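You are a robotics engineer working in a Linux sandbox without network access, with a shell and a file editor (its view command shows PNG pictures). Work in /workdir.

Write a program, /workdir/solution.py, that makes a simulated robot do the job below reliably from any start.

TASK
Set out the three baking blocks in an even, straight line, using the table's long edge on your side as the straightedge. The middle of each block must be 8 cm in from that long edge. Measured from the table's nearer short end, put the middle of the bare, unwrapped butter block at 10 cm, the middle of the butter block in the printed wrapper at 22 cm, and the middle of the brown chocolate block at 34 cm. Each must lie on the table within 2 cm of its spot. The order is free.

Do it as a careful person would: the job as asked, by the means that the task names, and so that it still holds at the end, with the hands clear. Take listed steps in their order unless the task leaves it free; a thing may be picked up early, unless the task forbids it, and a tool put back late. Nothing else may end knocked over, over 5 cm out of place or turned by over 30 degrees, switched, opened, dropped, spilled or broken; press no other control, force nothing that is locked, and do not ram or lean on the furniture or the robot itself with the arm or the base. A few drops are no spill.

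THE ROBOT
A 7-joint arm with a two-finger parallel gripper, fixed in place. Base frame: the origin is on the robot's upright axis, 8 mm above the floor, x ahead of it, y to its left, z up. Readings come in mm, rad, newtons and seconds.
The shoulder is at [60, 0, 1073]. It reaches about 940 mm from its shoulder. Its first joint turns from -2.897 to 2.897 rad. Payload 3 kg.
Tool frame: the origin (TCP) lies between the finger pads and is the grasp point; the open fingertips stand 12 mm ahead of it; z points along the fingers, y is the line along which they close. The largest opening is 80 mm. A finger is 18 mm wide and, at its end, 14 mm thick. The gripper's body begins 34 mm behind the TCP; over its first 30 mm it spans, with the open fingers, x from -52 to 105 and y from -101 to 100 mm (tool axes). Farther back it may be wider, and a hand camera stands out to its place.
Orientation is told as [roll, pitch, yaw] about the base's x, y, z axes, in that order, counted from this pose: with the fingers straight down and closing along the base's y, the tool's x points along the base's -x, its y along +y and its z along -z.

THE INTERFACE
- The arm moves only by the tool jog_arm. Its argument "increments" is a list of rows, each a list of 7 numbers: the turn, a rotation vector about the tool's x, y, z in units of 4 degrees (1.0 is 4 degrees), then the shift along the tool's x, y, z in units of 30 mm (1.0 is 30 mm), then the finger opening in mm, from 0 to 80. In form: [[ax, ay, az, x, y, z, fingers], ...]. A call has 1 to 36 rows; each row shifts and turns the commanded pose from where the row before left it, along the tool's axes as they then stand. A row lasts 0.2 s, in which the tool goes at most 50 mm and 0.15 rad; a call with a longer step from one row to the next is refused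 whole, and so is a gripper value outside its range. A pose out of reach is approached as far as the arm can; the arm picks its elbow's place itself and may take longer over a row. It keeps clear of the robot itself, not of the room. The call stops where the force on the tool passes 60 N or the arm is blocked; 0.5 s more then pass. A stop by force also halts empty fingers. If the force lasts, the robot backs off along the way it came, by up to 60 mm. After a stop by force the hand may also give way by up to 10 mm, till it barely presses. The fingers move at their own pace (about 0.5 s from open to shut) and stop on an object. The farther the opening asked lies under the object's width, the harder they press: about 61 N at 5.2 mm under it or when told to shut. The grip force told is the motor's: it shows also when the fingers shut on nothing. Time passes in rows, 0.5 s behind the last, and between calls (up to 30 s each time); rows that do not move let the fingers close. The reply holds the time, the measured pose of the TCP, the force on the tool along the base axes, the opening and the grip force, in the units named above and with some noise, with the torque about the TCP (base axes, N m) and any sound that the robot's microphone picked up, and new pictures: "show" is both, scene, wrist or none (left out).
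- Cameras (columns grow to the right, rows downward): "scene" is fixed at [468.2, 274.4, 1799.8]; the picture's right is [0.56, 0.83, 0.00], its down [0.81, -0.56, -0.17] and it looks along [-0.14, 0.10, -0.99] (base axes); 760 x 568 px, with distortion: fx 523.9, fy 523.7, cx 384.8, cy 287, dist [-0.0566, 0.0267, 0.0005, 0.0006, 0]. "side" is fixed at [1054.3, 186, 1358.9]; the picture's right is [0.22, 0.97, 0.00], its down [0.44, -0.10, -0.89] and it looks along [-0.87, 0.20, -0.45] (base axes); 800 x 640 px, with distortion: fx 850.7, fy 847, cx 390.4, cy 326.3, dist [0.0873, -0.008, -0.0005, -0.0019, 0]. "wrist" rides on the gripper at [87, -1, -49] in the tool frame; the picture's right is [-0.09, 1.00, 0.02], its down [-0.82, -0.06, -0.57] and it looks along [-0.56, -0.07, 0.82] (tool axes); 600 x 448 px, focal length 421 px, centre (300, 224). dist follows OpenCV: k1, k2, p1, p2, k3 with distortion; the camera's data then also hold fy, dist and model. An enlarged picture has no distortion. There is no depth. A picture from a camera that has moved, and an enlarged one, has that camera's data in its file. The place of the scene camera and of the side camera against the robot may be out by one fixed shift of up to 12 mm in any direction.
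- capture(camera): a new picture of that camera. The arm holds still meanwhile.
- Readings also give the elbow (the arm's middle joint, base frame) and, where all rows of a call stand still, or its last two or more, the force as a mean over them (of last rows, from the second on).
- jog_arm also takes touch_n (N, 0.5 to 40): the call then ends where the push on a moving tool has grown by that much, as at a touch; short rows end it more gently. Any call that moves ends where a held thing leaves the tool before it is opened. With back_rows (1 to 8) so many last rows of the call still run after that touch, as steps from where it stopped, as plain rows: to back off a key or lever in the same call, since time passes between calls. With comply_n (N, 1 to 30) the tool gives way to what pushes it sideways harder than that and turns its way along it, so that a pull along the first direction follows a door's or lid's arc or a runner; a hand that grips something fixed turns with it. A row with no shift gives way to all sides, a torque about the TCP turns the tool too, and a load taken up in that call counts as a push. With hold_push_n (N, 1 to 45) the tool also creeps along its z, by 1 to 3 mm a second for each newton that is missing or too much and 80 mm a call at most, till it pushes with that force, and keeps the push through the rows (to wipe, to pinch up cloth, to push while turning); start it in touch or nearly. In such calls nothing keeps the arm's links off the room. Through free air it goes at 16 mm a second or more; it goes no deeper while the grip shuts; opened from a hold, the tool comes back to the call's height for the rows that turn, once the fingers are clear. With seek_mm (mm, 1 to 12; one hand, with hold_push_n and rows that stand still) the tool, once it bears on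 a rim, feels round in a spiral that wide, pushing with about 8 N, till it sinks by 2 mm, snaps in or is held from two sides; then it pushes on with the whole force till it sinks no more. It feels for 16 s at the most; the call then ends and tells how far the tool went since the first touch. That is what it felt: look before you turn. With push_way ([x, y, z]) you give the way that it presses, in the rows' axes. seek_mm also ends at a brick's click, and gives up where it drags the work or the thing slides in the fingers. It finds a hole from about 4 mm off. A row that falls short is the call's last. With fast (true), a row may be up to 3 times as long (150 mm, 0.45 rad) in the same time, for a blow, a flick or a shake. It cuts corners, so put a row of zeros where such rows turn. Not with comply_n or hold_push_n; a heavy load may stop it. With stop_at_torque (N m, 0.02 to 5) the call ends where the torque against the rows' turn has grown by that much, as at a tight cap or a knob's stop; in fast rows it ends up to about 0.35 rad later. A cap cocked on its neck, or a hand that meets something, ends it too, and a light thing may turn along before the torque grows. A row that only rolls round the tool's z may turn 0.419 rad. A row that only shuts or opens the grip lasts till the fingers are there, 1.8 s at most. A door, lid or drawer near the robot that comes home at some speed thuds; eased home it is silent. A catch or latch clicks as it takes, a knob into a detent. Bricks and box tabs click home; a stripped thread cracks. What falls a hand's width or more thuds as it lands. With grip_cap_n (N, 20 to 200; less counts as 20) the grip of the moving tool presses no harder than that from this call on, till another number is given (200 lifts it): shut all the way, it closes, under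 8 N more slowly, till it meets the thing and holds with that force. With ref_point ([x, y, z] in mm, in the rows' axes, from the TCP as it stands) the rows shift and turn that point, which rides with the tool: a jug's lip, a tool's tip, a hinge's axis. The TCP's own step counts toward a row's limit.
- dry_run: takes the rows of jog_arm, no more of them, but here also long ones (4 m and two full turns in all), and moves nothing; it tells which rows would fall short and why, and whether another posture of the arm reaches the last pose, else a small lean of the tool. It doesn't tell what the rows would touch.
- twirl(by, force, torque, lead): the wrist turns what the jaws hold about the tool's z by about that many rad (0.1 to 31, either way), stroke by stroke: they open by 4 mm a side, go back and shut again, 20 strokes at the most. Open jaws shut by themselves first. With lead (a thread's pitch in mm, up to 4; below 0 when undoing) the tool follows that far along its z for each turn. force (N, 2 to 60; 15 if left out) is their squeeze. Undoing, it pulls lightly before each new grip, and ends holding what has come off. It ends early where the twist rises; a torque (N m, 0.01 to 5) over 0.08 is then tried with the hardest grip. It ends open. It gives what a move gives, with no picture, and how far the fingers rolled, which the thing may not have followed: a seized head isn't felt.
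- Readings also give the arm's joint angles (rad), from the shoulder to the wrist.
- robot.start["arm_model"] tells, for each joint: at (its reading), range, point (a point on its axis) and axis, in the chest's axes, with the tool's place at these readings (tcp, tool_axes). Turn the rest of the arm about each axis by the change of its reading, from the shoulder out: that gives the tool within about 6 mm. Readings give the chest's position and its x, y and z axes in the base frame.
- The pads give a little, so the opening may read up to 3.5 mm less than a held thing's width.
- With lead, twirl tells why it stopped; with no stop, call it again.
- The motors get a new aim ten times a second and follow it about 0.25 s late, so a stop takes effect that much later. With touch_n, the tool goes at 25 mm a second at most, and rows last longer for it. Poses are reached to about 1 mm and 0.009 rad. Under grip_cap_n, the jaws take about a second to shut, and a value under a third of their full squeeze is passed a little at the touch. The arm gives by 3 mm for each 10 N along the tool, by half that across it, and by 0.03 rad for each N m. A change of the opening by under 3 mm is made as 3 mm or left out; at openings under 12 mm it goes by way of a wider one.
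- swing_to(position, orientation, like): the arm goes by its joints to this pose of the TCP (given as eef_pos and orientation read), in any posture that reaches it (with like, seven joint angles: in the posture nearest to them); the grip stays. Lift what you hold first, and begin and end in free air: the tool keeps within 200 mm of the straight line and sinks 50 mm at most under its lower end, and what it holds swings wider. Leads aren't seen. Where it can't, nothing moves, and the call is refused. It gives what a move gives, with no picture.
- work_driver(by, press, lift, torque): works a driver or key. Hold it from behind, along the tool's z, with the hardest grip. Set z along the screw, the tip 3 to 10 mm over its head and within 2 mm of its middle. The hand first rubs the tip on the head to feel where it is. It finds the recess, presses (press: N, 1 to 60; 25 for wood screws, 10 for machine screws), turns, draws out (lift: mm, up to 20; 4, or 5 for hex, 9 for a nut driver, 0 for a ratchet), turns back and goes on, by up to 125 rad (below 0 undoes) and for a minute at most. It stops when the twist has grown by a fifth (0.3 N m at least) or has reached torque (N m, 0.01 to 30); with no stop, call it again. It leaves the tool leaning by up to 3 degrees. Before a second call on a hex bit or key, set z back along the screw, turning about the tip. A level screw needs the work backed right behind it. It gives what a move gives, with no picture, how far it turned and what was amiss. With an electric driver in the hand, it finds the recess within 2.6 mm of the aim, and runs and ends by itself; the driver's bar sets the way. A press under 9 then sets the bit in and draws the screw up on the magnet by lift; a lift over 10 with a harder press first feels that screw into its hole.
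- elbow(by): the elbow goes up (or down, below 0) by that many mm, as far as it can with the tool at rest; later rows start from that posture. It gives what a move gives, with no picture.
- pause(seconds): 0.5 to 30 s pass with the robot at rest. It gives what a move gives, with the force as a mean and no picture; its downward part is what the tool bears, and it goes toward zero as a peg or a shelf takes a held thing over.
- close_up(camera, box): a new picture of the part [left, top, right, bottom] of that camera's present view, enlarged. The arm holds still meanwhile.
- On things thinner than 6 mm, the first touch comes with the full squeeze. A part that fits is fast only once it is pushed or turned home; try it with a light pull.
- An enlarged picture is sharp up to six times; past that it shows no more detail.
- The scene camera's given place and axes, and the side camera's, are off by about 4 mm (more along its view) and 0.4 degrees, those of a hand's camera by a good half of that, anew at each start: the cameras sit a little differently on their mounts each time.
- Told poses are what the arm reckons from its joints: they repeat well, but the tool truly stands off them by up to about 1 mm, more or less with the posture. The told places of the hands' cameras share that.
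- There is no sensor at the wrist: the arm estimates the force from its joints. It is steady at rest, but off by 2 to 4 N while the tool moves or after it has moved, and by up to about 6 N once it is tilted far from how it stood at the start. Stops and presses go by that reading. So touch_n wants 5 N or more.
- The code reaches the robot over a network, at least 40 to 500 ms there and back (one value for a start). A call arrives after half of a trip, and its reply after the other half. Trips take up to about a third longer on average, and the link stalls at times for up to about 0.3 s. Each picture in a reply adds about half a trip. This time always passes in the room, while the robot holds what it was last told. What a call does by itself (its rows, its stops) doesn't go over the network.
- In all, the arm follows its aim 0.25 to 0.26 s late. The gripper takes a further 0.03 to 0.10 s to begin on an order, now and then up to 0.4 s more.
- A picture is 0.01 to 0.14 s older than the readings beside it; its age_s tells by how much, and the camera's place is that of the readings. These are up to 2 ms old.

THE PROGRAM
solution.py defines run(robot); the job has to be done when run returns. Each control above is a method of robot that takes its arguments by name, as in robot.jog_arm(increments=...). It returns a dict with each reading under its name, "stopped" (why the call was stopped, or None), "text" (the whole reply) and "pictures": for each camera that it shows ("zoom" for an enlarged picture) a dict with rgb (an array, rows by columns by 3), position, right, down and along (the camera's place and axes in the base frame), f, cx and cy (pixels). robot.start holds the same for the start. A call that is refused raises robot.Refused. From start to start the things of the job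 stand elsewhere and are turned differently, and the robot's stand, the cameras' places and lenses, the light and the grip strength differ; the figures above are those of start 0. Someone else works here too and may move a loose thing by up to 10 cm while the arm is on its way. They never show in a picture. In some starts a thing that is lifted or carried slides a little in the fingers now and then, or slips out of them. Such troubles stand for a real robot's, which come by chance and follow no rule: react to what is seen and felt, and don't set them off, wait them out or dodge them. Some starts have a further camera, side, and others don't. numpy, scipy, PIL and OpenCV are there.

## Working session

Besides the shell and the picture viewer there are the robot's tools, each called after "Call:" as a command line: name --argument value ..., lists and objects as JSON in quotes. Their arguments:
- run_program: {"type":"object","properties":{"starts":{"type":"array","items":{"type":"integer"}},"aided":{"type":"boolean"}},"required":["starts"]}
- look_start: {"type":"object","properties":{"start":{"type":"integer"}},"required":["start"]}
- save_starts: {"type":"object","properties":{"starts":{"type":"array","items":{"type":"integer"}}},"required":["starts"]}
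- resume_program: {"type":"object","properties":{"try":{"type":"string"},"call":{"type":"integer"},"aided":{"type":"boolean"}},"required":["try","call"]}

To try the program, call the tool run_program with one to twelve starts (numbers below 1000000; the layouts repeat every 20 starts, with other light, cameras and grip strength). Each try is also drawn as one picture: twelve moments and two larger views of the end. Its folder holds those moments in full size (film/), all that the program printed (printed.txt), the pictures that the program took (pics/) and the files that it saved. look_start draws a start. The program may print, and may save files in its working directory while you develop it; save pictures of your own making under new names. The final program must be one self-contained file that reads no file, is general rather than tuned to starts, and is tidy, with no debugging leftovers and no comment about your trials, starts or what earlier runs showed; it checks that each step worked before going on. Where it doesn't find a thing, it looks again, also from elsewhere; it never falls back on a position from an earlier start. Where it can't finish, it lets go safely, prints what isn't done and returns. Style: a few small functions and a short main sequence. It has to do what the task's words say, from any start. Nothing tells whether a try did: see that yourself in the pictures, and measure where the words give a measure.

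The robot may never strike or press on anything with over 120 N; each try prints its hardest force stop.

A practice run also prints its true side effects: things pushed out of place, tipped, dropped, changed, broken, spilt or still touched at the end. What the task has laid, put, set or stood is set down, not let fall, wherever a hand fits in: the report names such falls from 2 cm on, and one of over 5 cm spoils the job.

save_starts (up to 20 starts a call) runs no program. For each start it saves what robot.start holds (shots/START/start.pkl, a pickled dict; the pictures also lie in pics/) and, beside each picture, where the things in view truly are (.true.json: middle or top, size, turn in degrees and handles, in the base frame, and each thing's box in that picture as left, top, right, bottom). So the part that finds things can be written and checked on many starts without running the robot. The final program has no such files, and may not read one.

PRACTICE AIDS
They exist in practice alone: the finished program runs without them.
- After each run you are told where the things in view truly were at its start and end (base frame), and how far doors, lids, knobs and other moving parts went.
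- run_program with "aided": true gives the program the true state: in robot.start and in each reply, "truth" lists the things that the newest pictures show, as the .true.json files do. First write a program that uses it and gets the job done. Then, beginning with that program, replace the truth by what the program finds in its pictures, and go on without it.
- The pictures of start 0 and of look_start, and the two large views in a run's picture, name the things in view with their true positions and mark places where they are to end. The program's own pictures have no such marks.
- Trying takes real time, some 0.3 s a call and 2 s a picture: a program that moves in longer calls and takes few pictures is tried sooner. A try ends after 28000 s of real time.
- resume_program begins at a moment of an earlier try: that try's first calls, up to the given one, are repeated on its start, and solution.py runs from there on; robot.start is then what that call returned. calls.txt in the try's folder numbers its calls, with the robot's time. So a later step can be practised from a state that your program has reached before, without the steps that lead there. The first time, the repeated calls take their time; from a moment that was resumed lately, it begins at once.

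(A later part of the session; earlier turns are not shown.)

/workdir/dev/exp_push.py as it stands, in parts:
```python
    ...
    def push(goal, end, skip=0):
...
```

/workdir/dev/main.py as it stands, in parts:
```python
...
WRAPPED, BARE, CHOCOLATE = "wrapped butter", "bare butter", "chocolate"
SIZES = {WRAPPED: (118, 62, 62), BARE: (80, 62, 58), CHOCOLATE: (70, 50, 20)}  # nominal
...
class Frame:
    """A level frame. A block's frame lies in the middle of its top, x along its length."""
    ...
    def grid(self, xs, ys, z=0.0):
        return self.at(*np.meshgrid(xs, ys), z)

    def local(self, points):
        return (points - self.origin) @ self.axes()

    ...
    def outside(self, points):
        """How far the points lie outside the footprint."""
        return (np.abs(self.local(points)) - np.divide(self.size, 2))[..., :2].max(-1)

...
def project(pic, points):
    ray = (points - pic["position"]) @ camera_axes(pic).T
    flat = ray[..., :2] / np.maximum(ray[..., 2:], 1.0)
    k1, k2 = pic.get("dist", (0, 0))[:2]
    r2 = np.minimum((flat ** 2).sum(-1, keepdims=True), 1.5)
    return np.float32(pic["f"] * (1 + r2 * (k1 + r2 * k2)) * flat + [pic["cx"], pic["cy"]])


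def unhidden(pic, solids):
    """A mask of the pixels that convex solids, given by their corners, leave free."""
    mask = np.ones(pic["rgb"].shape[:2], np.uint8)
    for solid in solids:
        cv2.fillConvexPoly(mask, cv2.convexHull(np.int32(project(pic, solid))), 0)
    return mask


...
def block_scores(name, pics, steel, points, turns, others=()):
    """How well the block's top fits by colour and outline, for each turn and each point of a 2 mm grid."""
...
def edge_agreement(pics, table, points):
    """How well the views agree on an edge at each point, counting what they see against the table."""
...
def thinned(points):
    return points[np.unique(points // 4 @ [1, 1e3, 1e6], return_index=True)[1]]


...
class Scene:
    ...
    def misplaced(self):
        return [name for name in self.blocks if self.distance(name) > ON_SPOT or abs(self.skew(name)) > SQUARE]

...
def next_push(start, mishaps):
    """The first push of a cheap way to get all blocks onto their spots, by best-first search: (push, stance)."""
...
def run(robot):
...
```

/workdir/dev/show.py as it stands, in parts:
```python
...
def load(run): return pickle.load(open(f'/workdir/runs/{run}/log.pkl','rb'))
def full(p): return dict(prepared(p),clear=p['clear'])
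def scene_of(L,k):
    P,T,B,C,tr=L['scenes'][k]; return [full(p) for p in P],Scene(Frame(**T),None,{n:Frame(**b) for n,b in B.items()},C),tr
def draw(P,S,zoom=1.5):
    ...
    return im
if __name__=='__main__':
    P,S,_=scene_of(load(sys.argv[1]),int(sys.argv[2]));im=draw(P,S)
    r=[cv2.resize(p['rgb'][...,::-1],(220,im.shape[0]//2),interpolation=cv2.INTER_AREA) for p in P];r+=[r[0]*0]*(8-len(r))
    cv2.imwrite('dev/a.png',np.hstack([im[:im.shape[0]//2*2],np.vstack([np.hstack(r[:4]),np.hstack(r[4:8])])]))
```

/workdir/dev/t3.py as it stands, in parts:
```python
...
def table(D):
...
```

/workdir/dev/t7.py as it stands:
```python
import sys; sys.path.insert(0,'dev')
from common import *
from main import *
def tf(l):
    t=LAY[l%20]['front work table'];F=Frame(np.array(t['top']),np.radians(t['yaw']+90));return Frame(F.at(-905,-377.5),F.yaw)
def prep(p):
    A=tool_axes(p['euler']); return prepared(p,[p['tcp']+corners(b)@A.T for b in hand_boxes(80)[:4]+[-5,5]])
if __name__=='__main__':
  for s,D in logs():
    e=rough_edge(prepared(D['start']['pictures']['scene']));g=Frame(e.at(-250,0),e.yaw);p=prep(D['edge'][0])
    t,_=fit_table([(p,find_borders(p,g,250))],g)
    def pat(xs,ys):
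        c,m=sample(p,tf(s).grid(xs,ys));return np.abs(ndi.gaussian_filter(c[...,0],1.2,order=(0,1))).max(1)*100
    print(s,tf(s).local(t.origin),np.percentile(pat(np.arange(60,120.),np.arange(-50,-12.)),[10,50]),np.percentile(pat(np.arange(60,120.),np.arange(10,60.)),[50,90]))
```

View /workdir/runs/026_start9/film.png

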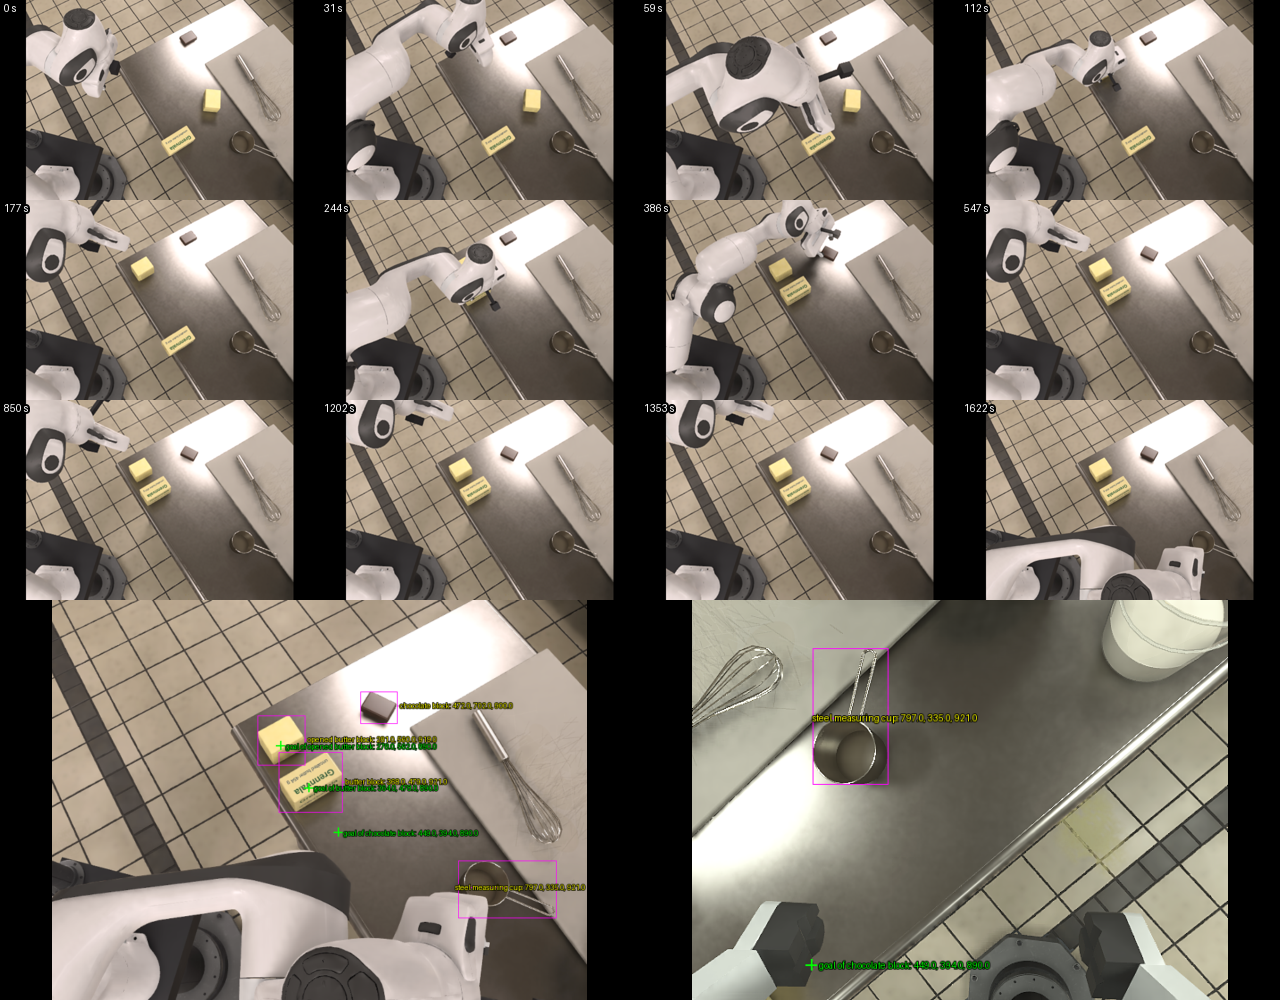

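```bash
cd /workdir; cat > dev/t19.py <<'E'
import sys; sys.path.insert(0,'dev')
from show import *
ims=[]
for a in sys.argv[1:]:
    r,ks=a.split(':'); L=load(r)
    for k in ks.split(','):
        P,S,_=scene_of(L,int(k)); im=draw(P,S,1.5); cv2.putText(im,f'{r}:{k}',(5,14),0,.5,(0,255,0)); ims.append(im)
ims+=[ims[0]*0]*(len(ims)%2)
cv2.imwrite('dev/a.png',np.vstack([np.hstack(ims[i:i+2]) for i in range(0,len(ims),2)]))
E
python3 dev/t19.py 026_start9:5,6 026_start19:2,12 026_start2:10 026_start18:3
cat > dev/t20.py <<'E'
import sys; sys.path.insert(0,'dev')
from show import *
import glob
LO=[];SC={}
for r in sys.argv[2:]:
    L=load(r); LO+=[(r,*l) for l in L['looks']]
    for k,(P,T,B,C,tr) in enumerate(L['scenes']):
        if B: SC[f'{r}:{k}']=Scene(Frame(**T),None,{n:Frame(**b) for n,b in B.items()},C)
pickle.dump((LO,SC),open(sys.argv[1],'wb'))
E
python3 dev/t20.py dev/r26.pkl 026_start9 026_start2 026_start19 026_start15 026_start18 026_start6
python3 - <<'E'
import sys; sys.path.insert(0,'dev')
from show import *
LO,SC=pickle.load(open('dev/r26.pkl','rb'))
ims=[];last=None
for r,name,pic,steel,c,tr in LO:
    span=np.arange(-130,131,2.);p=full(pic)
    s,=block_scores(name,[p],steel,Frame(c,0).grid(span,span),[0])
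    s=block_scores(name,[p],steel,Frame(c,0).grid(span,span),np.radians(np.arange(0,180,5))).max(0)
    ratio=s[63:68,63:68].max()/s.max()
    if name==CHOCOLATE and ratio<.75 and last!=(r,tuple(c//20)):
        last=(r,tuple(c//20))
        im=pic['rgb'][...,::-1].copy(); cv2.circle(im,tuple(np.int32(project(pic,c))),4,(0,255,0),-1)
        i,j=np.unravel_index(s.argmax(),s.shape);cv2.circle(im,tuple(np.int32(project(pic,c+[span[j],span[i],0]))),4,(0,0,255),-1)
        cv2.putText(im,f'{r} {s.max():.2f} {ratio:.2f}',(5,20),0,.7,(0,255,0)); ims.append(im); print(r,steel)
ims+=[ims[0]*0]*(len(ims)%2)
cv2.imwrite('dev/b.png',np.vstack([np.hstack(ims[i:i+2]) for i in range(0,min(len(ims),6),2)]))
E
df -h /workdir | tail -1; du -sh runs
```

```text
026_start2 [4.5 0.1 0. ]
026_start19 [4.6 0.1 0.1]
026_start18 [4.6 0.1 0.1]
026_start6 [4.7 0.1 0.1]
/dev/vda        252G  7.3G   74G   9% /
5.1G	runs
```

View /workdir/dev/a.png

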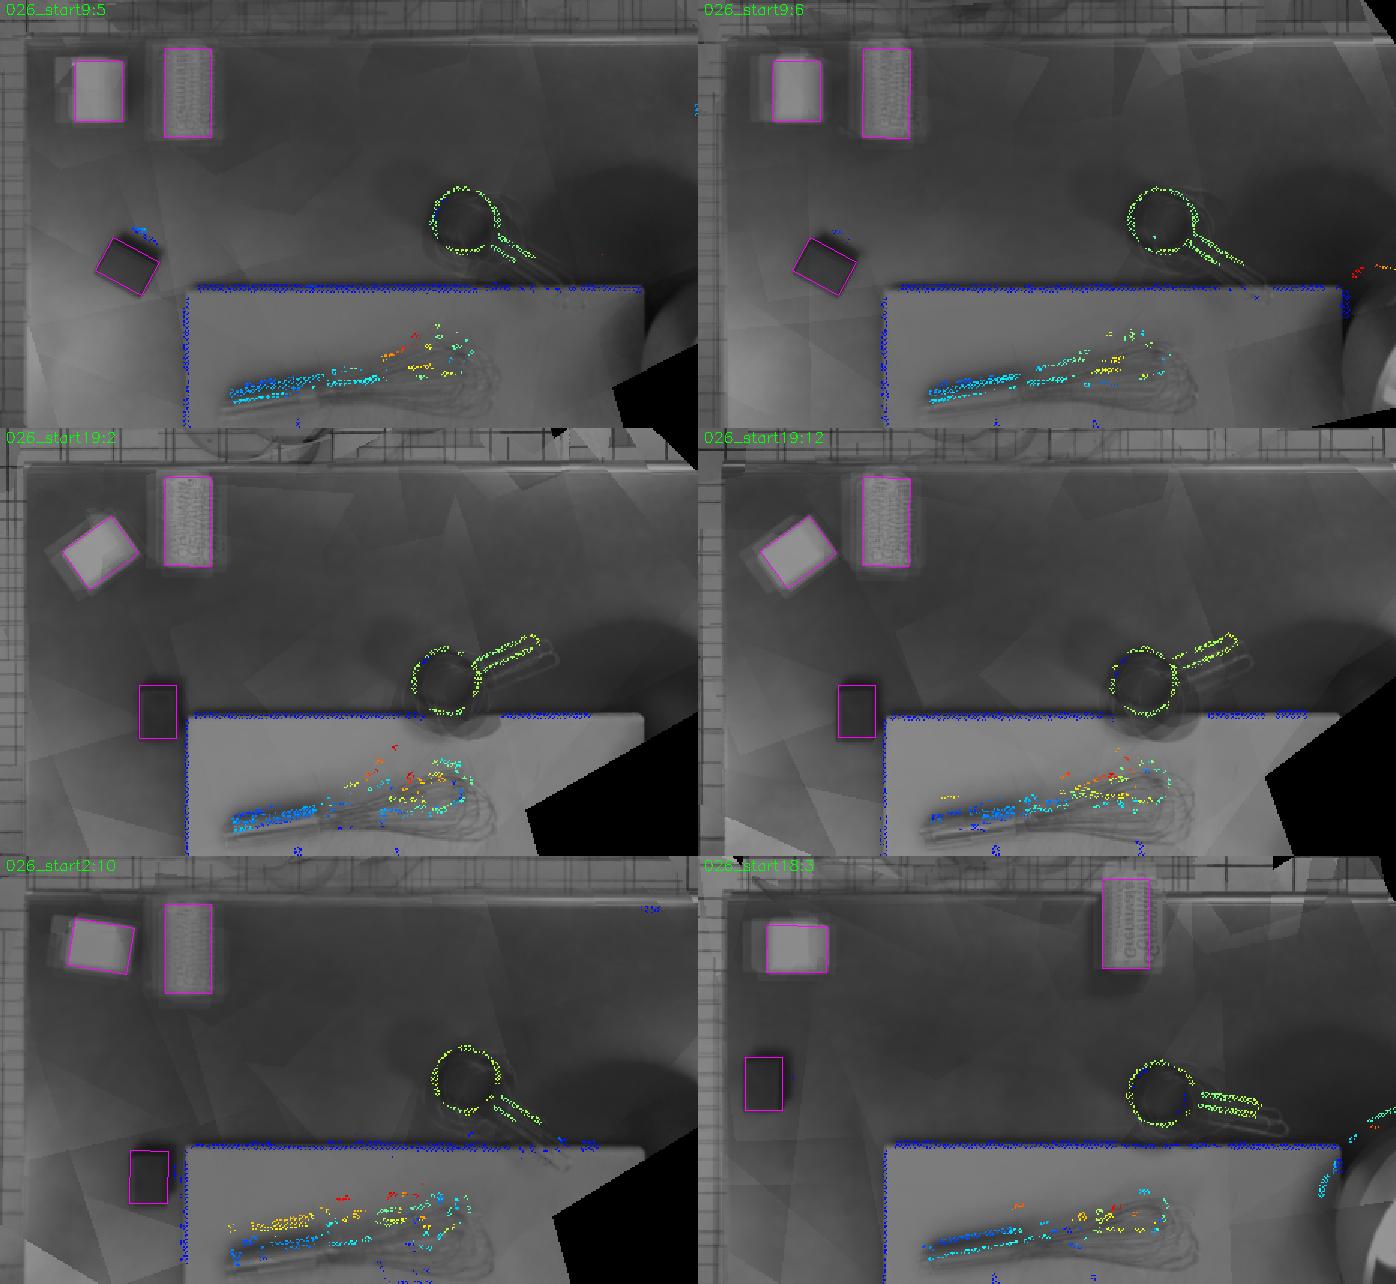

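View /workdir/dev/b.png

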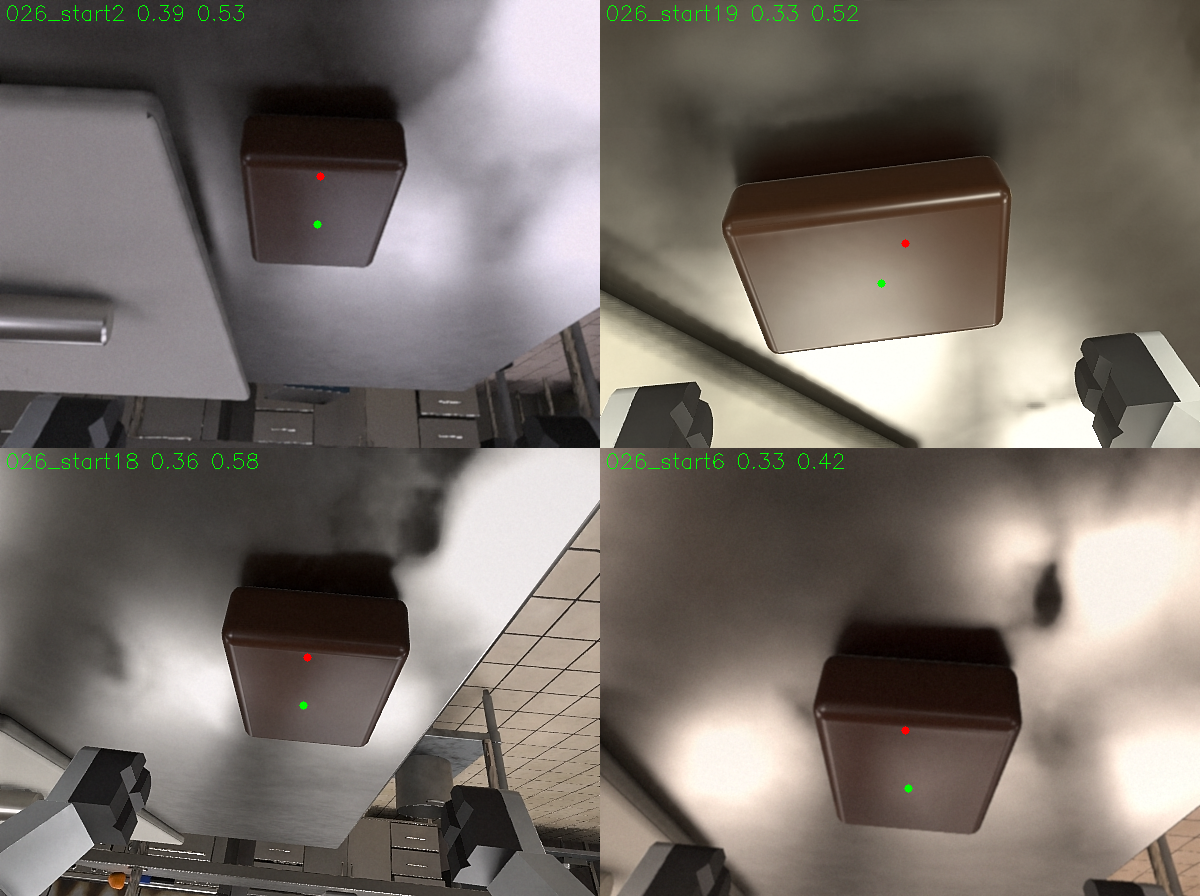

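```bash
cd /workdir; for s in 18 6 15; do echo == $s; grep -v '^    ' runs/026_start$s/debug.txt | cut -c1-170 | tail -n +6; done; ls runs | tr '\n' ' '
```

```text
== 18
SCENE 10 [0.67, 0.75, 0.61] b [435.9 245.2] 3 [-0.2 -1.5] c [ 56.8 263. ] 0 [ 0.9 -2.5] w [539.8  49.5] 0 [-0.4 -1.1]
MOVE 1.3 chocolate yaw 180 lean -20 [-46.2   0.   -0.6] 14 to [340.  80.] turn 90 len 367
LOOK 0.33 0.58 [ 0.9 -2.5]
SCENE 10 [0.7, 0.74, 0.52] b [436.5 244.5] 3 [-0.2 -2.4] c [ 57.3 263. ] 0 [ 1.3 -2.8] w [539.5  49.5] 0 [-0.6 -0.9]
MOVE 3.3 chocolate yaw 180 lean -20 [-46.2   0.   -0.6] 14 to [340.  80.] turn 90 len 366
LOOK 0.33 0.62 [ 1.3 -2.8]
SCENE 10 [0.69, 0.76, 0.67] b [436.5 243.5] 3 [-0.8 -3.3] c [ 57.  263.2] 0 [ 1.3 -2.5] w [539.5  49.8] 0 [-0.4 -0.7]
MOVE 0.5 bare butter yaw 0 lean 0 [-50.3   0.  -23. ] 26 to [100.  80.] turn -3 len 381
LOOK 0.71 1.0 [-0.8 -3.3]
SCENE 10 [0.71, 0.83, 0.67] b [101.3  83.3] 1 [ 0.6 -1.3] c [ 57.  262.8] 0 [ 1.  -2.9] w [539.5  49.8] 0 [-0.4 -0.7]
SCENE 10 [0.68, 0.87, 0.61] b [101.  83.] 0 [ 0.3 -1.4] c [ 56.7 262.5] 0 [ 0.6 -2.9] w [539.5  49.5] 0 [-0.6 -0.9]
SCENE 10 [0.68, 0.84, 0.5] b [101.  83.] 0 [ 0.3 -1.4] c [ 57.  262.5] 0 [ 0.8 -3.1] w [539.5  49.7] 1 [-0.4 -0.7]
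SCENE 10 [0.7, 0.81, 0.67] b [101.   83.2] 0 [ 0.4 -1.2] c [ 56.7 262.8] 0 [ 0.8 -2.7] w [539.5  49.8] 0 [-0.4 -0.7]
MOVE 0.5 wrapped butter yaw 0 lean 0 [-41.3   0.  -23. ] 66 to [220.  80.] turn 0 len 321
LOOK 0.22 0.33 [  8.6 -83.7]
SCENE 10 [0.81, 0.85, 0.61] b [101.  83.] 0 [ 0.3 -1.4] c [ 57. 263.] 0 [ 1.1 -2.7] w [480.7 108. ] 1 [-0.6 -1.5]
SCENE 10 [0.8, 0.85, 0.5] b [101.   82.5] 0 [-0.  -1.8] c [ 57.5 261.8] 0 [ 0.7 -4. ] w [480.5 107.8] 1 [-0.9 -1.5]
SCENE 10 [0.79, 0.83, 0.67] b [101.   83.2] 0 [ 0.4 -1.2] c [ 57. 263.] 0 [ 1.1 -2.7] w [480.7 108. ] 1 [-0.6 -1.5]
MOVE 0.5 wrapped butter yaw 0 lean 0 [-41.3   0.  -23. ] 66 to [220.  80.] turn 0 len 263
LOOK 0.48 1.0 [-0.6 -1.5]
SCENE 10 [0.77, 0.83, 0.67] b [101.3  83.2] 0 [ 0.6 -1.3] c [ 57. 263.] 0 [ 1.1 -2.7] w [219.8  82.8] 0 [ 0.5 -1.2]
MOVE 0.4 chocolate yaw 180 lean -20 [-36.2   0.   -0.6] 34 to [385. 263.] turn 0 len 328
LOOK 0.52 1.0 [ 1.1 -2.7]
SCENE 10 [0.77, 0.82, 0.75] b [101.5  83. ] 0 [ 0.7 -1.7] c [385.5 266.5] 0 [-0.1 -2.3] w [219.8  82.8] 0 [ 0.5 -1.2]
MOVE 0.1 chocolate yaw 0 lean 10 [-45.7   0.   -1.6] 14 to [385.5  80. ] turn 0 len 186
LOOK 0.87 0.99 [-0.1 -2.3]
SCENE 10 [0.76, 0.82, 0.79] b [101.  83.] 0 [ 0.3 -1.4] c [385.8  81.3] 0 [-0.3 -0.6] w [219.8  82.8] 0 [ 0.5 -1.2]
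MOVE 0.0 chocolate yaw 0 lean 0 [-35.3   0.   -3. ] 34 to [340.   81.2] turn 0 len 46
LOOK 0.76 1.0 [-0.3 -0.6]
SCENE 10 [0.77, 0.84, 0.76] b [101.3  83.2] 0 [ 0.6 -1.3] c [341.   81.8] -1 [ 0.2 -0.1] w [219.8  82.8] 0 [ 0.5 -1.2]
== 6
SCENE 10 [0.71, 0.73, 0.41] b [373.9 204.2] 16 [0.1 1.3] c [108.5 331.8] 0 [-0.8 -1.2] w [504.5 187. ] -1 [-0.2  1. ]
MOVE 0.2 bare butter yaw 0 lean 0 [-50.3   0.  -23. ] 26 to [100.  80.] turn -16 len 304
LOOK 0.24 0.51 [ 92.1 -24.7]
SCENE 10 [0.69, 0.73, 0.41] b [287.5 164.1] 16 [0.1 0.3] c [108.5 332. ] 0 [-0.6 -1. ] w [504.7 187.2] -1 [0.2 1. ]
MOVE 0.4 bare butter yaw 0 lean 0 [-50.3   0.  -23. ] 26 to [100.  80.] turn 0 len 206
LOOK 0.74 1.0 [0.1 0.3]
SCENE 10 [0.71, 0.78, 0.41] b [101.3  78.6] 16 [ 0.6 -0.2] c [108.5 332. ] 0 [-0.6 -1. ] w [504.7 187. ] -1 [-0.   0.8]
MOVE 11.8 chocolate yaw 180 lean -20 [-46.2   0.   -0.6] 14 to [340.  226.3] turn 90 len 292
LOOK 0.33 0.4 [-0.6 -1. ]
SCENE 10 [0.72, 0.74, 0.45] b [101.3  79.6] 16 [1.3 0.6] c [108.5 331.2] 0 [-1.1 -1.6] w [504.7 187.7] -1 [0.5 1.4]
MOVE 0.3 chocolate yaw 180 lean -10 [-35.7   0.   -1.6] 34 to [340.  80.] turn -90 len 371
LOOK 0.61 1.0 [-1.1 -1.6]
SCENE 10 [0.71, 0.74, 0.51] b [101.3  79.6] 16 [1.3 0.6] c [337.5  83.2] 0 [0.2 2.2] w [504.7 187.2] -1 [0.2 1. ]
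MOVE 0.2 wrapped butter yaw 0 lean 0 [-41.3   0.  -23. ] 66 to [220.  187.3] turn 1 len 285
LOOK 0.43 1.0 [0.2 1. ]
SCENE 10 [0.69, 0.75, 0.52] b [101.3  79.6] 16 [1.3 0.6] c [337.5  83.3] 1 [0.3 2.2] w [219.5 190.5] 0 [0.1 1.3]
MOVE 0.1 wrapped butter yaw 0 lean 0 [-69.3   0.  -23. ] 26 to [220.  80.] turn 0 len 111
LOOK 0.49 0.84 [0.1 1.3]
SCENE 10 [0.69, 0.76, 0.53] b [101.3  79.6] 15 [1.3 0.6] c [337.2  83.5] 0 [0.2 2.6] w [222.   80.2] 1 [1.  0.4]
MOVE 0.1 bare butter yaw 0 lean 0 [-50.3   0.  -23. ] 26 to [56.7 75.7] turn -15 len 45
LOOK 0.61 1.0 [1.3 0.6]
SCENE 10 [0.7, 0.67, 0.53] b [57.7 80.7] 1 [0.7 0.6] c [337.2  83.5] 0 [0.2 2.6] w [222.   80.3] 0 [1.  0.4]
MOVE 0.0 bare butter yaw 180 lean 0 [-50.3   0.  -23. ] 26 to [100.   80.8] turn -1 len 42
LOOK 0.57 1.0 [0.7 0.6]
SCENE 10 [0.69, 0.77, 0.53] b [100.5  83. ] 0 [0.8 0.8] c [337.   83.5] -1 [0.  2.7] w [222.  80.] 1 [0.8 0.2]
== 15
SCENE 10 [0.82, 0.8, 0.51] b [392.2 102.8] 2 [-0.5  0.3] c [ 71.5 295.2] 0 [-1.3 -1.4] w [512.2  92.2] 0 [-0.2  0.9]
MOVE 1.7 bare butter yaw 0 lean 0 [-41.3   0.  -23. ] 44 to [100.  80.] turn -2 len 293
LOOK 0.68 1.0 [-0.5  0.3]
SCENE 10 [0.81, 0.85, 0.54] b [100.5  83. ] 0 [0.1 0.3] c [ 71.5 295.8] 0 [-0.9 -1.1] w [512.5  92.3] 0 [-0.   0.7]
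MOVE 1.8 wrapped butter yaw 0 lean 0 [-41.3   0.  -23. ] 66 to [220.  80.] turn 0 len 293
LOOK 0.46 1.0 [-0.   0.7]
SCENE 10 [0.81, 0.84, 0.53] b [100.   83.2] 0 [-0.1  0.9] c [ 71.8 295.7] 0 [-0.7 -1.3] w [219.5  83.5] 0 [-0.1  0. ]
MOVE 1.9 chocolate yaw 0 lean 20 [-44.    0.    5.4] 14 to [ 71.8 250.7] turn 0 len 45
LOOK 0.75 1.0 [-0.7 -1.3]
SCENE 10 [0.82, 0.85, 0.58] b [100.5  83.2] 0 [0.2 0.5] c [ 71.5 252.5] 0 [-1.1  0.1] w [219.5  83.5] 0 [-0.1  0. ]
MOVE 21.3 chocolate yaw 180 lean 0 [-45.3   0.   -3. ] 14 to [ 62.1 296.1] turn 24 len 45
LOOK 0.65 0.94 [-1.1  0.1]
SCENE 10 [0.81, 0.84, 0.48] b [100.5  83. ] 0 [0.1 0.3] c [ 57.4 290.8] 23 [-2.  -0.8] w [219.5  83.5] 0 [-0.1  0. ]
MOVE 1.9 chocolate yaw 0 lean 20 [-46.2   0.   -0.6] 14 to [ 74.6 249.3] turn 0 len 45
LOOK 0.83 1.0 [-2.  -0.8]
SCENE 10 [0.81, 0.84, 0.56] b [100.5  83. ] 0 [0.1 0.3] c [ 75.3 249.7] 23 [-1.6 -0.6] w [219.5  83.2] 0 [-0.3 -0.1]
MOVE 0.4 chocolate yaw 180 lean 0 [-35.3   0.   -3. ] 34 to [385.  255.2] turn -23 len 310
LOOK 0.68 1.0 [-1.6 -0.6]
SCENE 10 [0.81, 0.85, 0.67] b [100.5  83. ] 0 [0.1 0.3] c [382.7 252. ] 0 [-1.7 -0. ] w [219.5  83.5] 0 [-0.1  0. ]
MOVE 0.1 chocolate yaw 0 lean 0 [-45.3   0.   -3. ] 14 to [382.8  80. ] turn 0 len 172
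LOOK 0.69 1.0 [-1.7 -0. ]
SCENE 10 [0.8, 0.84, 0.64] b [100.3  83. ] 0 [-0.1  0.5] c [383.5  81.5] 0 [-0.2  0.6] w [219.5  83.2] 0 [-0.3 -0.1]
MOVE 0.0 chocolate yaw 0 lean 0 [-35.3   0.   -3. ] 34 to [340.   81.5] turn 0 len 43
LOOK 0.68 1.0 [-0.2  0.6]
SCENE 10 [0.81, 0.84, 0.67] b [100.3  83. ] 0 [-0.1  0.5] c [341.5  81.7] 0 [-1.  0.] w [219.5  83.2] 0 [-0.3 -0.1]
002_start6 004_start6 005_start6 009_start0 009_start1 009_start2 009_start3 009_start4 009_start5 009_start6 009_start7 009_start8 009_start9 010_start10 010_start11 010_start12 010_start13 010_start14 010_start15 010_start16 010_start17 010_start18 010_start19 011_start0 012_start0 013_start0 014_start0 015_start1 015_start10 015_start11 015_start13 015_start17 015_start19 015_start2 015_start3 015_start7 015_start9 016_start0 016_start1 016_start11 016_start4 016_start5 016_start6 016_start8 016_start9 017_start0 017_start1 017_start11 017_start12 017_start3 017_start4 017_start5 017_start6 017_start8 017_start9 018_start9 019_start0 019_start1 019_start11 019_start3 019_start4 019_start6 019_start8 019_start9 020_start0 020_start12 020_start5 021_start0 021_start1 021_start12 021_start4 021_start5 021_start6 021_start8 021_start9 022_start0 022_start1 022_start12 022_start4 022_start5 022_start6 022_start8 022_start9 023_start0 023_start1 023_start2 023_start3 024_start10 024_start11 024_start4 024_start5 024_start6 024_start7 024_start8 024_start9 025_start0 026_start15 026_start18 026_start19 026_start2 026_start6 026_start9 
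```

```bash
cd /workdir; python3 dev/t20.py dev/r24.pkl $(ls runs | grep -E '^02[34]_'); python3 - <<'E'
import sys; sys.path.insert(0,'dev')
from show import *
LO,SC=pickle.load(open('dev/r24.pkl','rb')); print(len(LO),len(SC)); print(LO[0][5][CHOCOLATE])
E
```

```text
65 80
{'name': 'chocolate block', 'centre': [481.0, 554.0, 892.0], 'size': [70.0, 50.0, 20.0], 'yaw': -137.0, 'tilt': 0, 'foot_top_z': [882.0, 902.0]}
```

```bash
cd /workdir; cat > dev/t21.py <<'E'
import sys,time; sys.path.insert(0,'dev')
from show import *
import main,collections,cProfile,pstats
_,SC=pickle.load(open('dev/r26.pkl','rb'))
cnt=collections.Counter(); _bs=main.best_stance
def bs(scene,push,m):
    r=_bs(scene,push,m); cnt[(push.name[0],''.join(n[0] for n in sorted(scene.misplaced())),r[0]<np.inf)]+=1; return r
main.best_stance=bs
def go():
  for k in sys.argv[1:]:
    cnt.clear(); t=time.process_time()
    try: m,s=next_push(SC[k],[]); print(k,m.name)
    except Failed: print(k,'fail')
    print(round(time.process_time()-t,1),len(SC[k].clutter),sorted((a,b,bool(c),v) for (a,b,c),v in cnt.items()))
cProfile.run('go()','/tmp/p'); pstats.Stats('/tmp/p').sort_stats('cumtime').print_stats(22)
E
OMP_NUM_THREADS=1 python3 dev/t21.py 026_start18:3 026_start19:2 026_start15:3 | cut -c1-330
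```

```text
026_start18:3 fail
35.1 1197 [('b', 'bc', False, 56), ('b', 'bc', True, 29), ('b', 'c', False, 40), ('b', 'c', True, 24), ('c', 'bc', False, 262), ('c', 'bc', True, 12), ('c', 'c', False, 1283), ('c', 'c', True, 71), ('c', 'cw', False, 2033), ('c', 'cw', True, 58), ('w', 'c', False, 24), ('w', 'c', True, 27), ('w', 'cw', False, 365), ('w', 'cw', T
026_start19:2 fail
52.1 1169 [('b', 'bc', False, 603), ('b', 'bc', True, 504), ('c', 'bc', False, 1771), ('c', 'bc', True, 270), ('c', 'c', False, 1133), ('c', 'c', True, 268), ('w', 'bc', True, 43), ('w', 'c', False, 2), ('w', 'c', True, 19)]
026_start15:3 chocolate
30.5 1117 [('b', 'bc', False, 70), ('b', 'bc', True, 57), ('b', 'c', False, 74), ('b', 'c', True, 87), ('b', 'cw', True, 9), ('c', 'bc', False, 369), ('c', 'bc', True, 19), ('c', 'c', False, 2908), ('c', 'c', True, 200), ('c', 'cw', False, 529), ('c', 'cw', True, 26), ('w', 'bc', True, 7), ('w', 'c', False, 59), ('w', 'c', True,
Mon Jan  4 18:08:30 2027    /tmp/p

         111386686 function calls (111368166 primitive calls) in 117.745 seconds

   Ordered by: cumulative time
   List reduced from 253 to 22 due to restriction <22>

   ncalls  tottime  percall  cumtime  percall filename:lineno(function)
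        1    0.000    0.000  117.915  117.915 {built-in method builtins.exec}
        1    0.000    0.000  117.915  117.915 <string>:1(<module>)
        1    0.243    0.243  117.915  117.915 /workdir/dev/t21.py:9(go)
        3    0.840    0.280  117.672   39.224 /workdir/dev/main.py:664(next_push)
    13954    0.126    0.000   40.222    0.003 /workdir/dev/t21.py:6(bs)
    13954    3.426    0.000   38.788    0.003 /workdir/dev/main.py:637(best_stance)
   218452    0.369    0.000   34.550    0.000 /workdir/dev/main.py:605(pushes)
   249802    0.366    0.000   31.125    0.000 /workdir/dev/main.py:611(<genexpr>)
   249802    1.695    0.000   30.708    0.000 /workdir/dev/main.py:591(paths)
   213826    0.276    0.000   29.954    0.000 /workdir/dev/main.py:660(work_left)
  1387161    2.055    0.000   29.163    0.000 /workdir/dev/main.py:483(distance)
  1527649    6.062    0.000   24.259    0.000 /workdir/dev/main.py:61(at)
  1442673    0.617    0.000   23.013    0.000 /workdir/dev/main.py:480(spot)
   265679    2.180    0.000   18.608    0.000 /workdir/dev/main.py:584(bend)
   248561    0.511    0.000   17.160    0.000 /workdir/dev/main.py:489(misplaced)
   230007    0.252    0.000   15.196    0.000 {built-in method builtins.sum}
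   855304    0.673    0.000   14.941    0.000 /workdir/dev/main.py:661(<genexpr>)
   246143    0.150    0.000   13.217    0.000 /workdir/dev/main.py:596(<genexpr>)
  1517449   10.412    0.000   10.412    0.000 {method 'reduce' of 'numpy.ufunc' objects}
    13954    0.193    0.000    9.411    0.001 /workdir/dev/main.py:619(block_crowding)
    13954    1.010    0.000    8.165    0.001 /workdir/dev/main.py:74(outside)
```

```bash
cd /workdir; mkdir -p dev/raw; cat > dev/t22.py <<'E'
import sys,os; sys.path.insert(0,'dev')
from show import *
for r in sys.argv[1:]:
    if os.path.exists(f'dev/raw/{r}.pkl'): continue
    L=load(r); out=[]; seen=[]
    for k in range(len(L['scenes'])):
        if not L['scenes'][k][2]: continue
        P,S,tr=scene_of(L,k); table=S.table
        key=np.concatenate([S.blocks[n].origin[:2] for n in SIZES]+[P[0]['position']])
        if any(np.abs(key-o).max()<15 for o in seen): continue
        seen.append(key)
        xs, ys = np.arange(-40, 900, 2.0), np.arange(-60, 530, 2.0)
        heights = np.arange(-12, 94, 3.0)
        sweep = ndi.uniform_filter([edge_agreement(P, table, table.grid(xs, ys, z)) for z in heights], (1, 5, 5))
        score, height = sweep.max(0), heights[sweep.argmax(0)]
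        sharp = (score > 0.2) & (score > 0.8 * ndi.maximum_filter(score, 7)) & (height > -8)
        out.append((k,[{a:b for a,b in p.items() if a not in('rgb','colour')} for p in P],S,tr,table.grid(xs, ys, height)[sharp],score[sharp]))
    pickle.dump(out,open(f'dev/raw/{r}.pkl','wb')); print(r,len(out),flush=True)
E
export OMP_NUM_THREADS=1; (python3 dev/t22.py $(ls runs | grep -E '^026_') 023_start0 023_start1 & python3 dev/t22.py $(ls runs | grep -E '^024_') 023_start2 023_start3; wait)
```

```text
024_start10 4
026_start15 7
024_start11 4
026_start18 13
024_start4 15
024_start5 4
026_start19 11
024_start6 5
024_start7 6
024_start8 5
026_start2 12
024_start9 5
026_start6 8
023_start2 4
023_start3 4
026_start9 7
023_start0 8
023_start1 4
```

```bash
cd /workdir; cat > dev/t23.py <<'E'
import sys,glob; sys.path.insert(0,'dev')
from show import *
RAW={f[8:-4]:pickle.load(open(f,'rb')) for f in sorted(glob.glob('dev/raw/*.pkl'))}
def solid(b,margin,mirror): return replace(b,size=(*b.size[:2],b.size[2]+mirror)).solid(margin)
def filt(P,S,points,scores,mirror=0,lim=.7,m0=0,views=3,cache={}):
    blocks=S.blocks.values(); n=0
    for pic in P:
        if id(pic) not in cache:
            px=project(pic,points); cache[id(pic)]=px,np.array([scores[near].max() for near in KDTree(px).query_ball_point(px,4)])
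        px,rivals=cache[id(pic)]
        on=pic['clear']&~unhidden(pic,[solid(b,max(b.size[2]/7,m0),mirror if b.size[2]<30 or mirror<0 else 0) if mirror>=0 else solid(b,max(b.size[2]/7,m0),-mirror) for b in blocks])
        cov=cv2.remap(on,px[None],None,cv2.INTER_NEAREST)[0]>0
        n=n+((scores<.8*rivals)|(cov&(scores<lim)))
    k=(n<views)&np.all([b.outside(points)>9 for b in blocks],0); p=points[k]; s=scores[k]
    k=KDTree(p).query_ball_point(p,20,return_length=True)>=10; p=p[k]; p[:,2]=p[:,2].clip(S.table.origin[2]+14)
    return p,s[k]
near=lambda S,p:np.min([b.outside(p) for b in S.blocks.values()],0)
REAL={}
for r,R in RAW.items():
    C=[filt(P,S,p,s)[0] for k,P,S,tr,p,s in R]; A=thinned(np.vstack(C))
    free=np.array([near(x[2],A)>45 for x in R]); has=np.array([KDTree(c).query(A)[0]<7 for c in C])
    REAL[r]=A[((free&has).sum(0)>=.6*free.sum(0))&(free.sum(0)>0)]
def ev(verbose=False,**kw):
    G=[];Lo=[]
    for r,R in RAW.items():
        for k,P,S,tr,p,s in R:
            c,sc=filt(P,S,p,s,**kw); g=(near(S,c)<45)&(KDTree(REAL[r][:,:2]).query(c[:,:2])[0]>8)
            rl=REAL[r][(near(S,REAL[r])<60)]; lost=KDTree(c).query(rl)[0]>12
            G.append(g.sum());Lo.append(lost.sum())
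            if verbose and g.sum(): print(r,k,'ghost',g.sum(),S.table.local(c[g]).mean(0).round(),np.percentile(sc[g],[50,100]).round(2),{n[0]:int(b.outside(c[g]).max()) for n,b in S.blocks.items() if b.outside(c[g]).min()<45})
            if verbose and lost.sum()>10: print(r,k,'   lost',lost.sum(),S.table.local(rl[lost]).mean(0).round(),KDTree(c).query(rl)[0].max().round())
    print(kw,'ghost scenes',np.count_nonzero(G),sum(G),'lost',np.count_nonzero(Lo),sum(Lo),len(G))
if __name__=='__main__':
    ev(True)
    for kw in (dict(mirror=10),dict(mirror=20),dict(mirror=30),dict(mirror=-20),dict(m0=8),dict(m0=8,mirror=-15),dict(m0=8,mirror=20),dict(mirror=20,lim=.5),dict(m0=8,mirror=20,lim=.5),dict(m0=8,mirror=-20,lim=.5)): ev(**kw)
E
OMP_NUM_THREADS=1 python3 dev/t23.py
```

```text
Traceback (most recent call last):
  File "/workdir/dev/t23.py", line 20, in <module>
    C=[filt(P,S,p,s)[0] for k,P,S,tr,p,s in R]; A=thinned(np.vstack(C))
       ~~~~^^^^^^^^^
  File "/workdir/dev/t23.py", line 11, in filt
    on=pic['clear']&~unhidden(pic,[solid(b,max(b.size[2]/7,m0),mirror if b.size[2]<30 or mirror<0 else 0) if mirror>=0 else solid(b,max(b.size[2]/7,m0),-mirror) for b in blocks])
                     ~~~~~~~~^^^^^^^^^^^^^^^^^^^^^^^^^^^^^^^^^^^^^^^^^^^^^^^^^^^^^^^^^^^^^^^^^^^^^^^^^^^^^^^^^^^^^^^^^^^^^^^^^^^^^^^^^^^^^^^^^^^^^^^^^^^^^^^^^^^^^^^^^^^^^^^^^^^^^
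  File "/workdir/dev/main.py", line 141, in unhidden
    mask = np.ones(pic["rgb"].shape[:2], np.uint8)
                   ~~~^^^^^^^
KeyError: 'rgb'
```

```bash
cd /workdir; sed -i "s/~unhidden(pic,/~unhidden(dict(pic,rgb=pic['clear']),/" dev/t23.py; OMP_NUM_THREADS=1 python3 dev/t23.py
```

```text
023_start2 0 ghost 1 [574. 220.  57.] [0.5 0.5] {'w': 32}
023_start2 1 ghost 2 [214. 370.  14.] [0.4 0.4] {'c': 33}
023_start2 2 ghost 1 [202. 388.  14.] [0.4 0.4] {'c': 9}
024_start4 2 ghost 2 [286. 336.  14.] [0.5 0.5] {'c': 36}
024_start4 12 ghost 3 [294. 336.  14.] [0.4 0.4] {'c': 34}
024_start6 3 ghost 19 [145. 333.  14.] [0.2 0.3] {'c': 14}
024_start9 2 ghost 8 [104. 352.  14.] [0.2 0.2] {'c': 12}
026_start15 3 ghost 18 [113. 248.  14.] [0.2 0.2] {'c': 17}
026_start18 0 ghost 23 [ 97. 254.  14.] [0.2 0.3] {'c': 16}
026_start18 1 ghost 26 [ 97. 251.  14.] [0.2 0.3] {'c': 15}
026_start18 3 ghost 4 [ 96. 255.  14.] [0.2 0.2] {'c': 14}
026_start18 4 ghost 13 [ 97. 249.  14.] [0.3 0.3] {'c': 16}
026_start18 5 ghost 14 [ 96. 246.  14.] [0.2 0.3] {'c': 15}
026_start18 7 ghost 12 [ 97. 245.  14.] [0.2 0.3] {'c': 16}
026_start18 8 ghost 14 [ 96. 254.  14.] [0.3 0.3] {'c': 13}
026_start19 4 ghost 1 [220. 330.  14.] [0.3 0.3] {'c': 15}
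026_start19 25 ghost 5 [326. 325.  14.] [0.2 0.2] {'c': 15}
026_start19 26 ghost 4 [328. 326.  14.] [0.2 0.2] {'c': 10}
026_start19 27 ghost 4 [335. 326.  14.] [0.2 0.2] {'c': 13}
026_start19 28 ghost 1 [322. 326.  14.] [0.2 0.2] {'c': 10}
026_start2 0 ghost 1 [202. 388.  14.] [0.3 0.3] {'c': 9}
026_start2 1 ghost 5 [202. 378.  14.] [0.5 0.5] {'c': 9}
026_start2 1    lost 46 [403. 345.  14.] 35.0
026_start2 2 ghost 3 [202. 385.  14.] [0.4 0.5] {'c': 9}
026_start2 3 ghost 4 [202. 395.  14.] [0.4 0.5] {'c': 9}
026_start2 5 ghost 13 [202. 384.  14.] [0.3 0.4] {'c': 9}
026_start2 6 ghost 1 [202. 384.  14.] [0.4 0.4] {'c': 9}
026_start2 11 ghost 10 [195. 346.  70.] [0.2 0.3] {'c': 34}
026_start6 2 ghost 28 [340. 298.  55.] [0.2 0.2] {'w': 330, 'c': 380}
026_start9 2 ghost 10 [ 83. 308.  17.] [0.4 0.7] {'c': 21}
026_start9 5 ghost 66 [161. 272.  18.] [0.2 0.2] {'c': 31}
026_start9 6 ghost 22 [156. 271.  15.] [0.2 0.2] {'c': 25}
026_start9 7 ghost 41 [168. 276.  15.] [0.2 0.3] {'c': 26}
{} ghost scenes 32 379 lost 7 102 126
{'mirror': 10} ghost scenes 30 348 lost 7 102 126
{'mirror': 20} ghost scenes 27 288 lost 7 102 126
{'mirror': 30} ghost scenes 18 83 lost 7 102 126
{'mirror': -20} ghost scenes 27 288 lost 7 102 126
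{'m0': 8} ghost scenes 24 328 lost 7 102 126
{'m0': 8, 'mirror': -15} ghost scenes 12 106 lost 7 102 126
{'m0': 8, 'mirror': 20} ghost scenes 8 54 lost 7 102 126
{'mirror': 20, 'lim': 0.5} ghost scenes 27 288 lost 7 71 126
{'m0': 8, 'mirror': 20, 'lim': 0.5} ghost scenes 8 54 lost 7 71 126
{'m0': 8, 'mirror': -20, 'lim': 0.5} ghost scenes 8 54 lost 7 71 126
```

```bash
cd /workdir; OMP_NUM_THREADS=1 python3 - <<'E'
import sys; sys.path.insert(0,'dev')
from t23 import *
ev(True,m0=9,mirror=-30,lim=.6)
ev(m0=9,mirror=-30,lim=.7); ev(m0=9,mirror=-30,lim=.5); ev(m0=9,mirror=40,lim=.7);ev(True,m0=9,mirror=40,lim=.6)
E
python3 dev/t19.py 026_start6:2 026_start2:11 026_start9:2 026_start2:1
```

```text
023_start2 0 ghost 1 [574. 220.  57.] [0.5 0.5] {'w': 32}
023_start2 1 ghost 1 [226. 358.  14.] [0.4 0.4] {'c': 33}
024_start4 2 ghost 2 [286. 336.  14.] [0.5 0.5] {'c': 36}
024_start4 12 ghost 3 [294. 336.  14.] [0.4 0.4] {'c': 34}
026_start19 25 ghost 1 [328. 326.  14.] [0.2 0.2] {'c': 15}
026_start19 27 ghost 1 [338. 326.  14.] [0.2 0.2] {'c': 13}
026_start2 1    lost 46 [403. 345.  14.] 35.0
026_start6 2 ghost 15 [509. 280.  90.] [0.2 0.2] {'w': 36}
{'m0': 9, 'mirror': -30, 'lim': 0.6} ghost scenes 7 24 lost 7 102 126
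{'m0': 9, 'mirror': -30, 'lim': 0.7} ghost scenes 7 24 lost 7 102 126
{'m0': 9, 'mirror': -30, 'lim': 0.5} ghost scenes 7 24 lost 7 71 126
{'m0': 9, 'mirror': 40, 'lim': 0.7} ghost scenes 7 24 lost 7 102 126
023_start2 0 ghost 1 [574. 220.  57.] [0.5 0.5] {'w': 32}
023_start2 1 ghost 1 [226. 358.  14.] [0.4 0.4] {'c': 33}
024_start4 2 ghost 2 [286. 336.  14.] [0.5 0.5] {'c': 36}
024_start4 12 ghost 3 [294. 336.  14.] [0.4 0.4] {'c': 34}
026_start19 25 ghost 1 [328. 326.  14.] [0.2 0.2] {'c': 15}
026_start19 27 ghost 1 [338. 326.  14.] [0.2 0.2] {'c': 13}
026_start2 1    lost 46 [403. 345.  14.] 35.0
026_start6 2 ghost 15 [509. 280.  90.] [0.2 0.2] {'w': 36}
{'m0': 9, 'mirror': 40, 'lim': 0.6} ghost scenes 7 24 lost 7 102 126
```

View /workdir/dev/a.png

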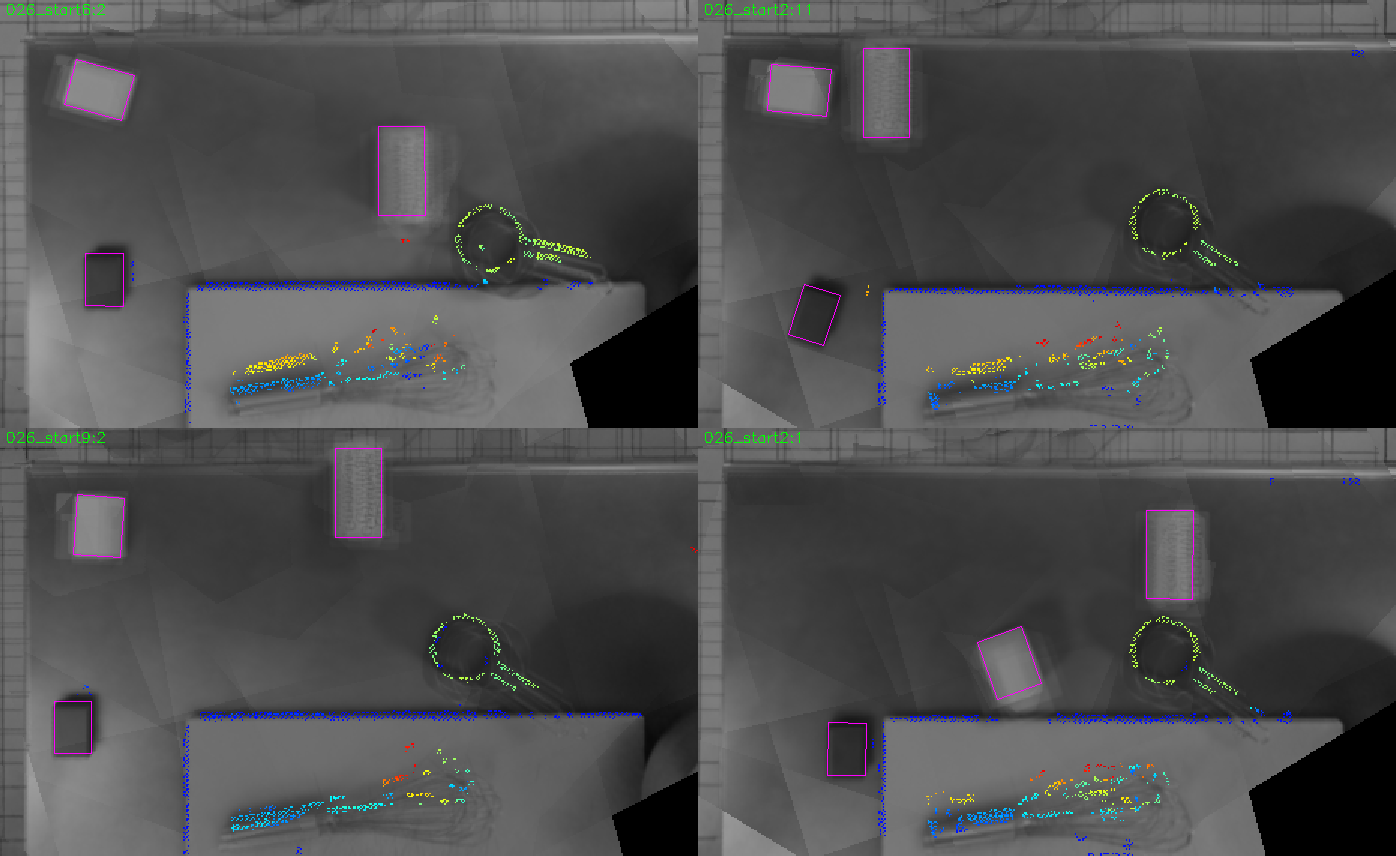

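```bash
cd /workdir; OMP_NUM_THREADS=1 python3 - <<'E'
import sys; sys.path.insert(0,'dev')
from t23 import *
for thr in (0,.3,.6,1,1.5):
    G=[];Lo=[]
    for r,R in RAW.items():
        for k,P,S,tr,p,s in R:
            c,sc=filt(P,S,p,s,m0=9,mirror=-30,lim=.6)
            w=np.array([(sc[n]-.2).sum() for n in KDTree(c).query_ball_point(c,20)]); c=c[w>=thr]
            zone=lambda q:(S.table.local(q)[:,0]<750)&((S.table.local(q)[:,1]<335)|(S.table.local(q)[:,0]<205))
            g=zone(c)&(KDTree(REAL[r][:,:2]).query(c[:,:2])[0]>25)
            rl=REAL[r][zone(REAL[r])]; lost=KDTree(c).query(rl)[0]>15
            G.append(g.sum());Lo.append(lost.sum())
            if thr==.6 and g.sum(): print(r,k,'ghost',g.sum(),np.median(S.table.local(c[g]),0).round())
            if thr==.6 and lost.sum()>15: print(r,k,'   lost',lost.sum(),np.median(S.table.local(rl[lost]),0).round())
    print(thr,np.count_nonzero(G),sum(G),np.count_nonzero(Lo),sum(Lo))
E
```

```text
0 9 128 34 315
0.3 5 69 34 315
024_start7 3    lost 26 [656. 296.  51.]
026_start2 2 ghost 27 [736.  32.  14.]
0.6 1 27 34 315
1 0 0 36 339
1.5 0 0 40 412
```

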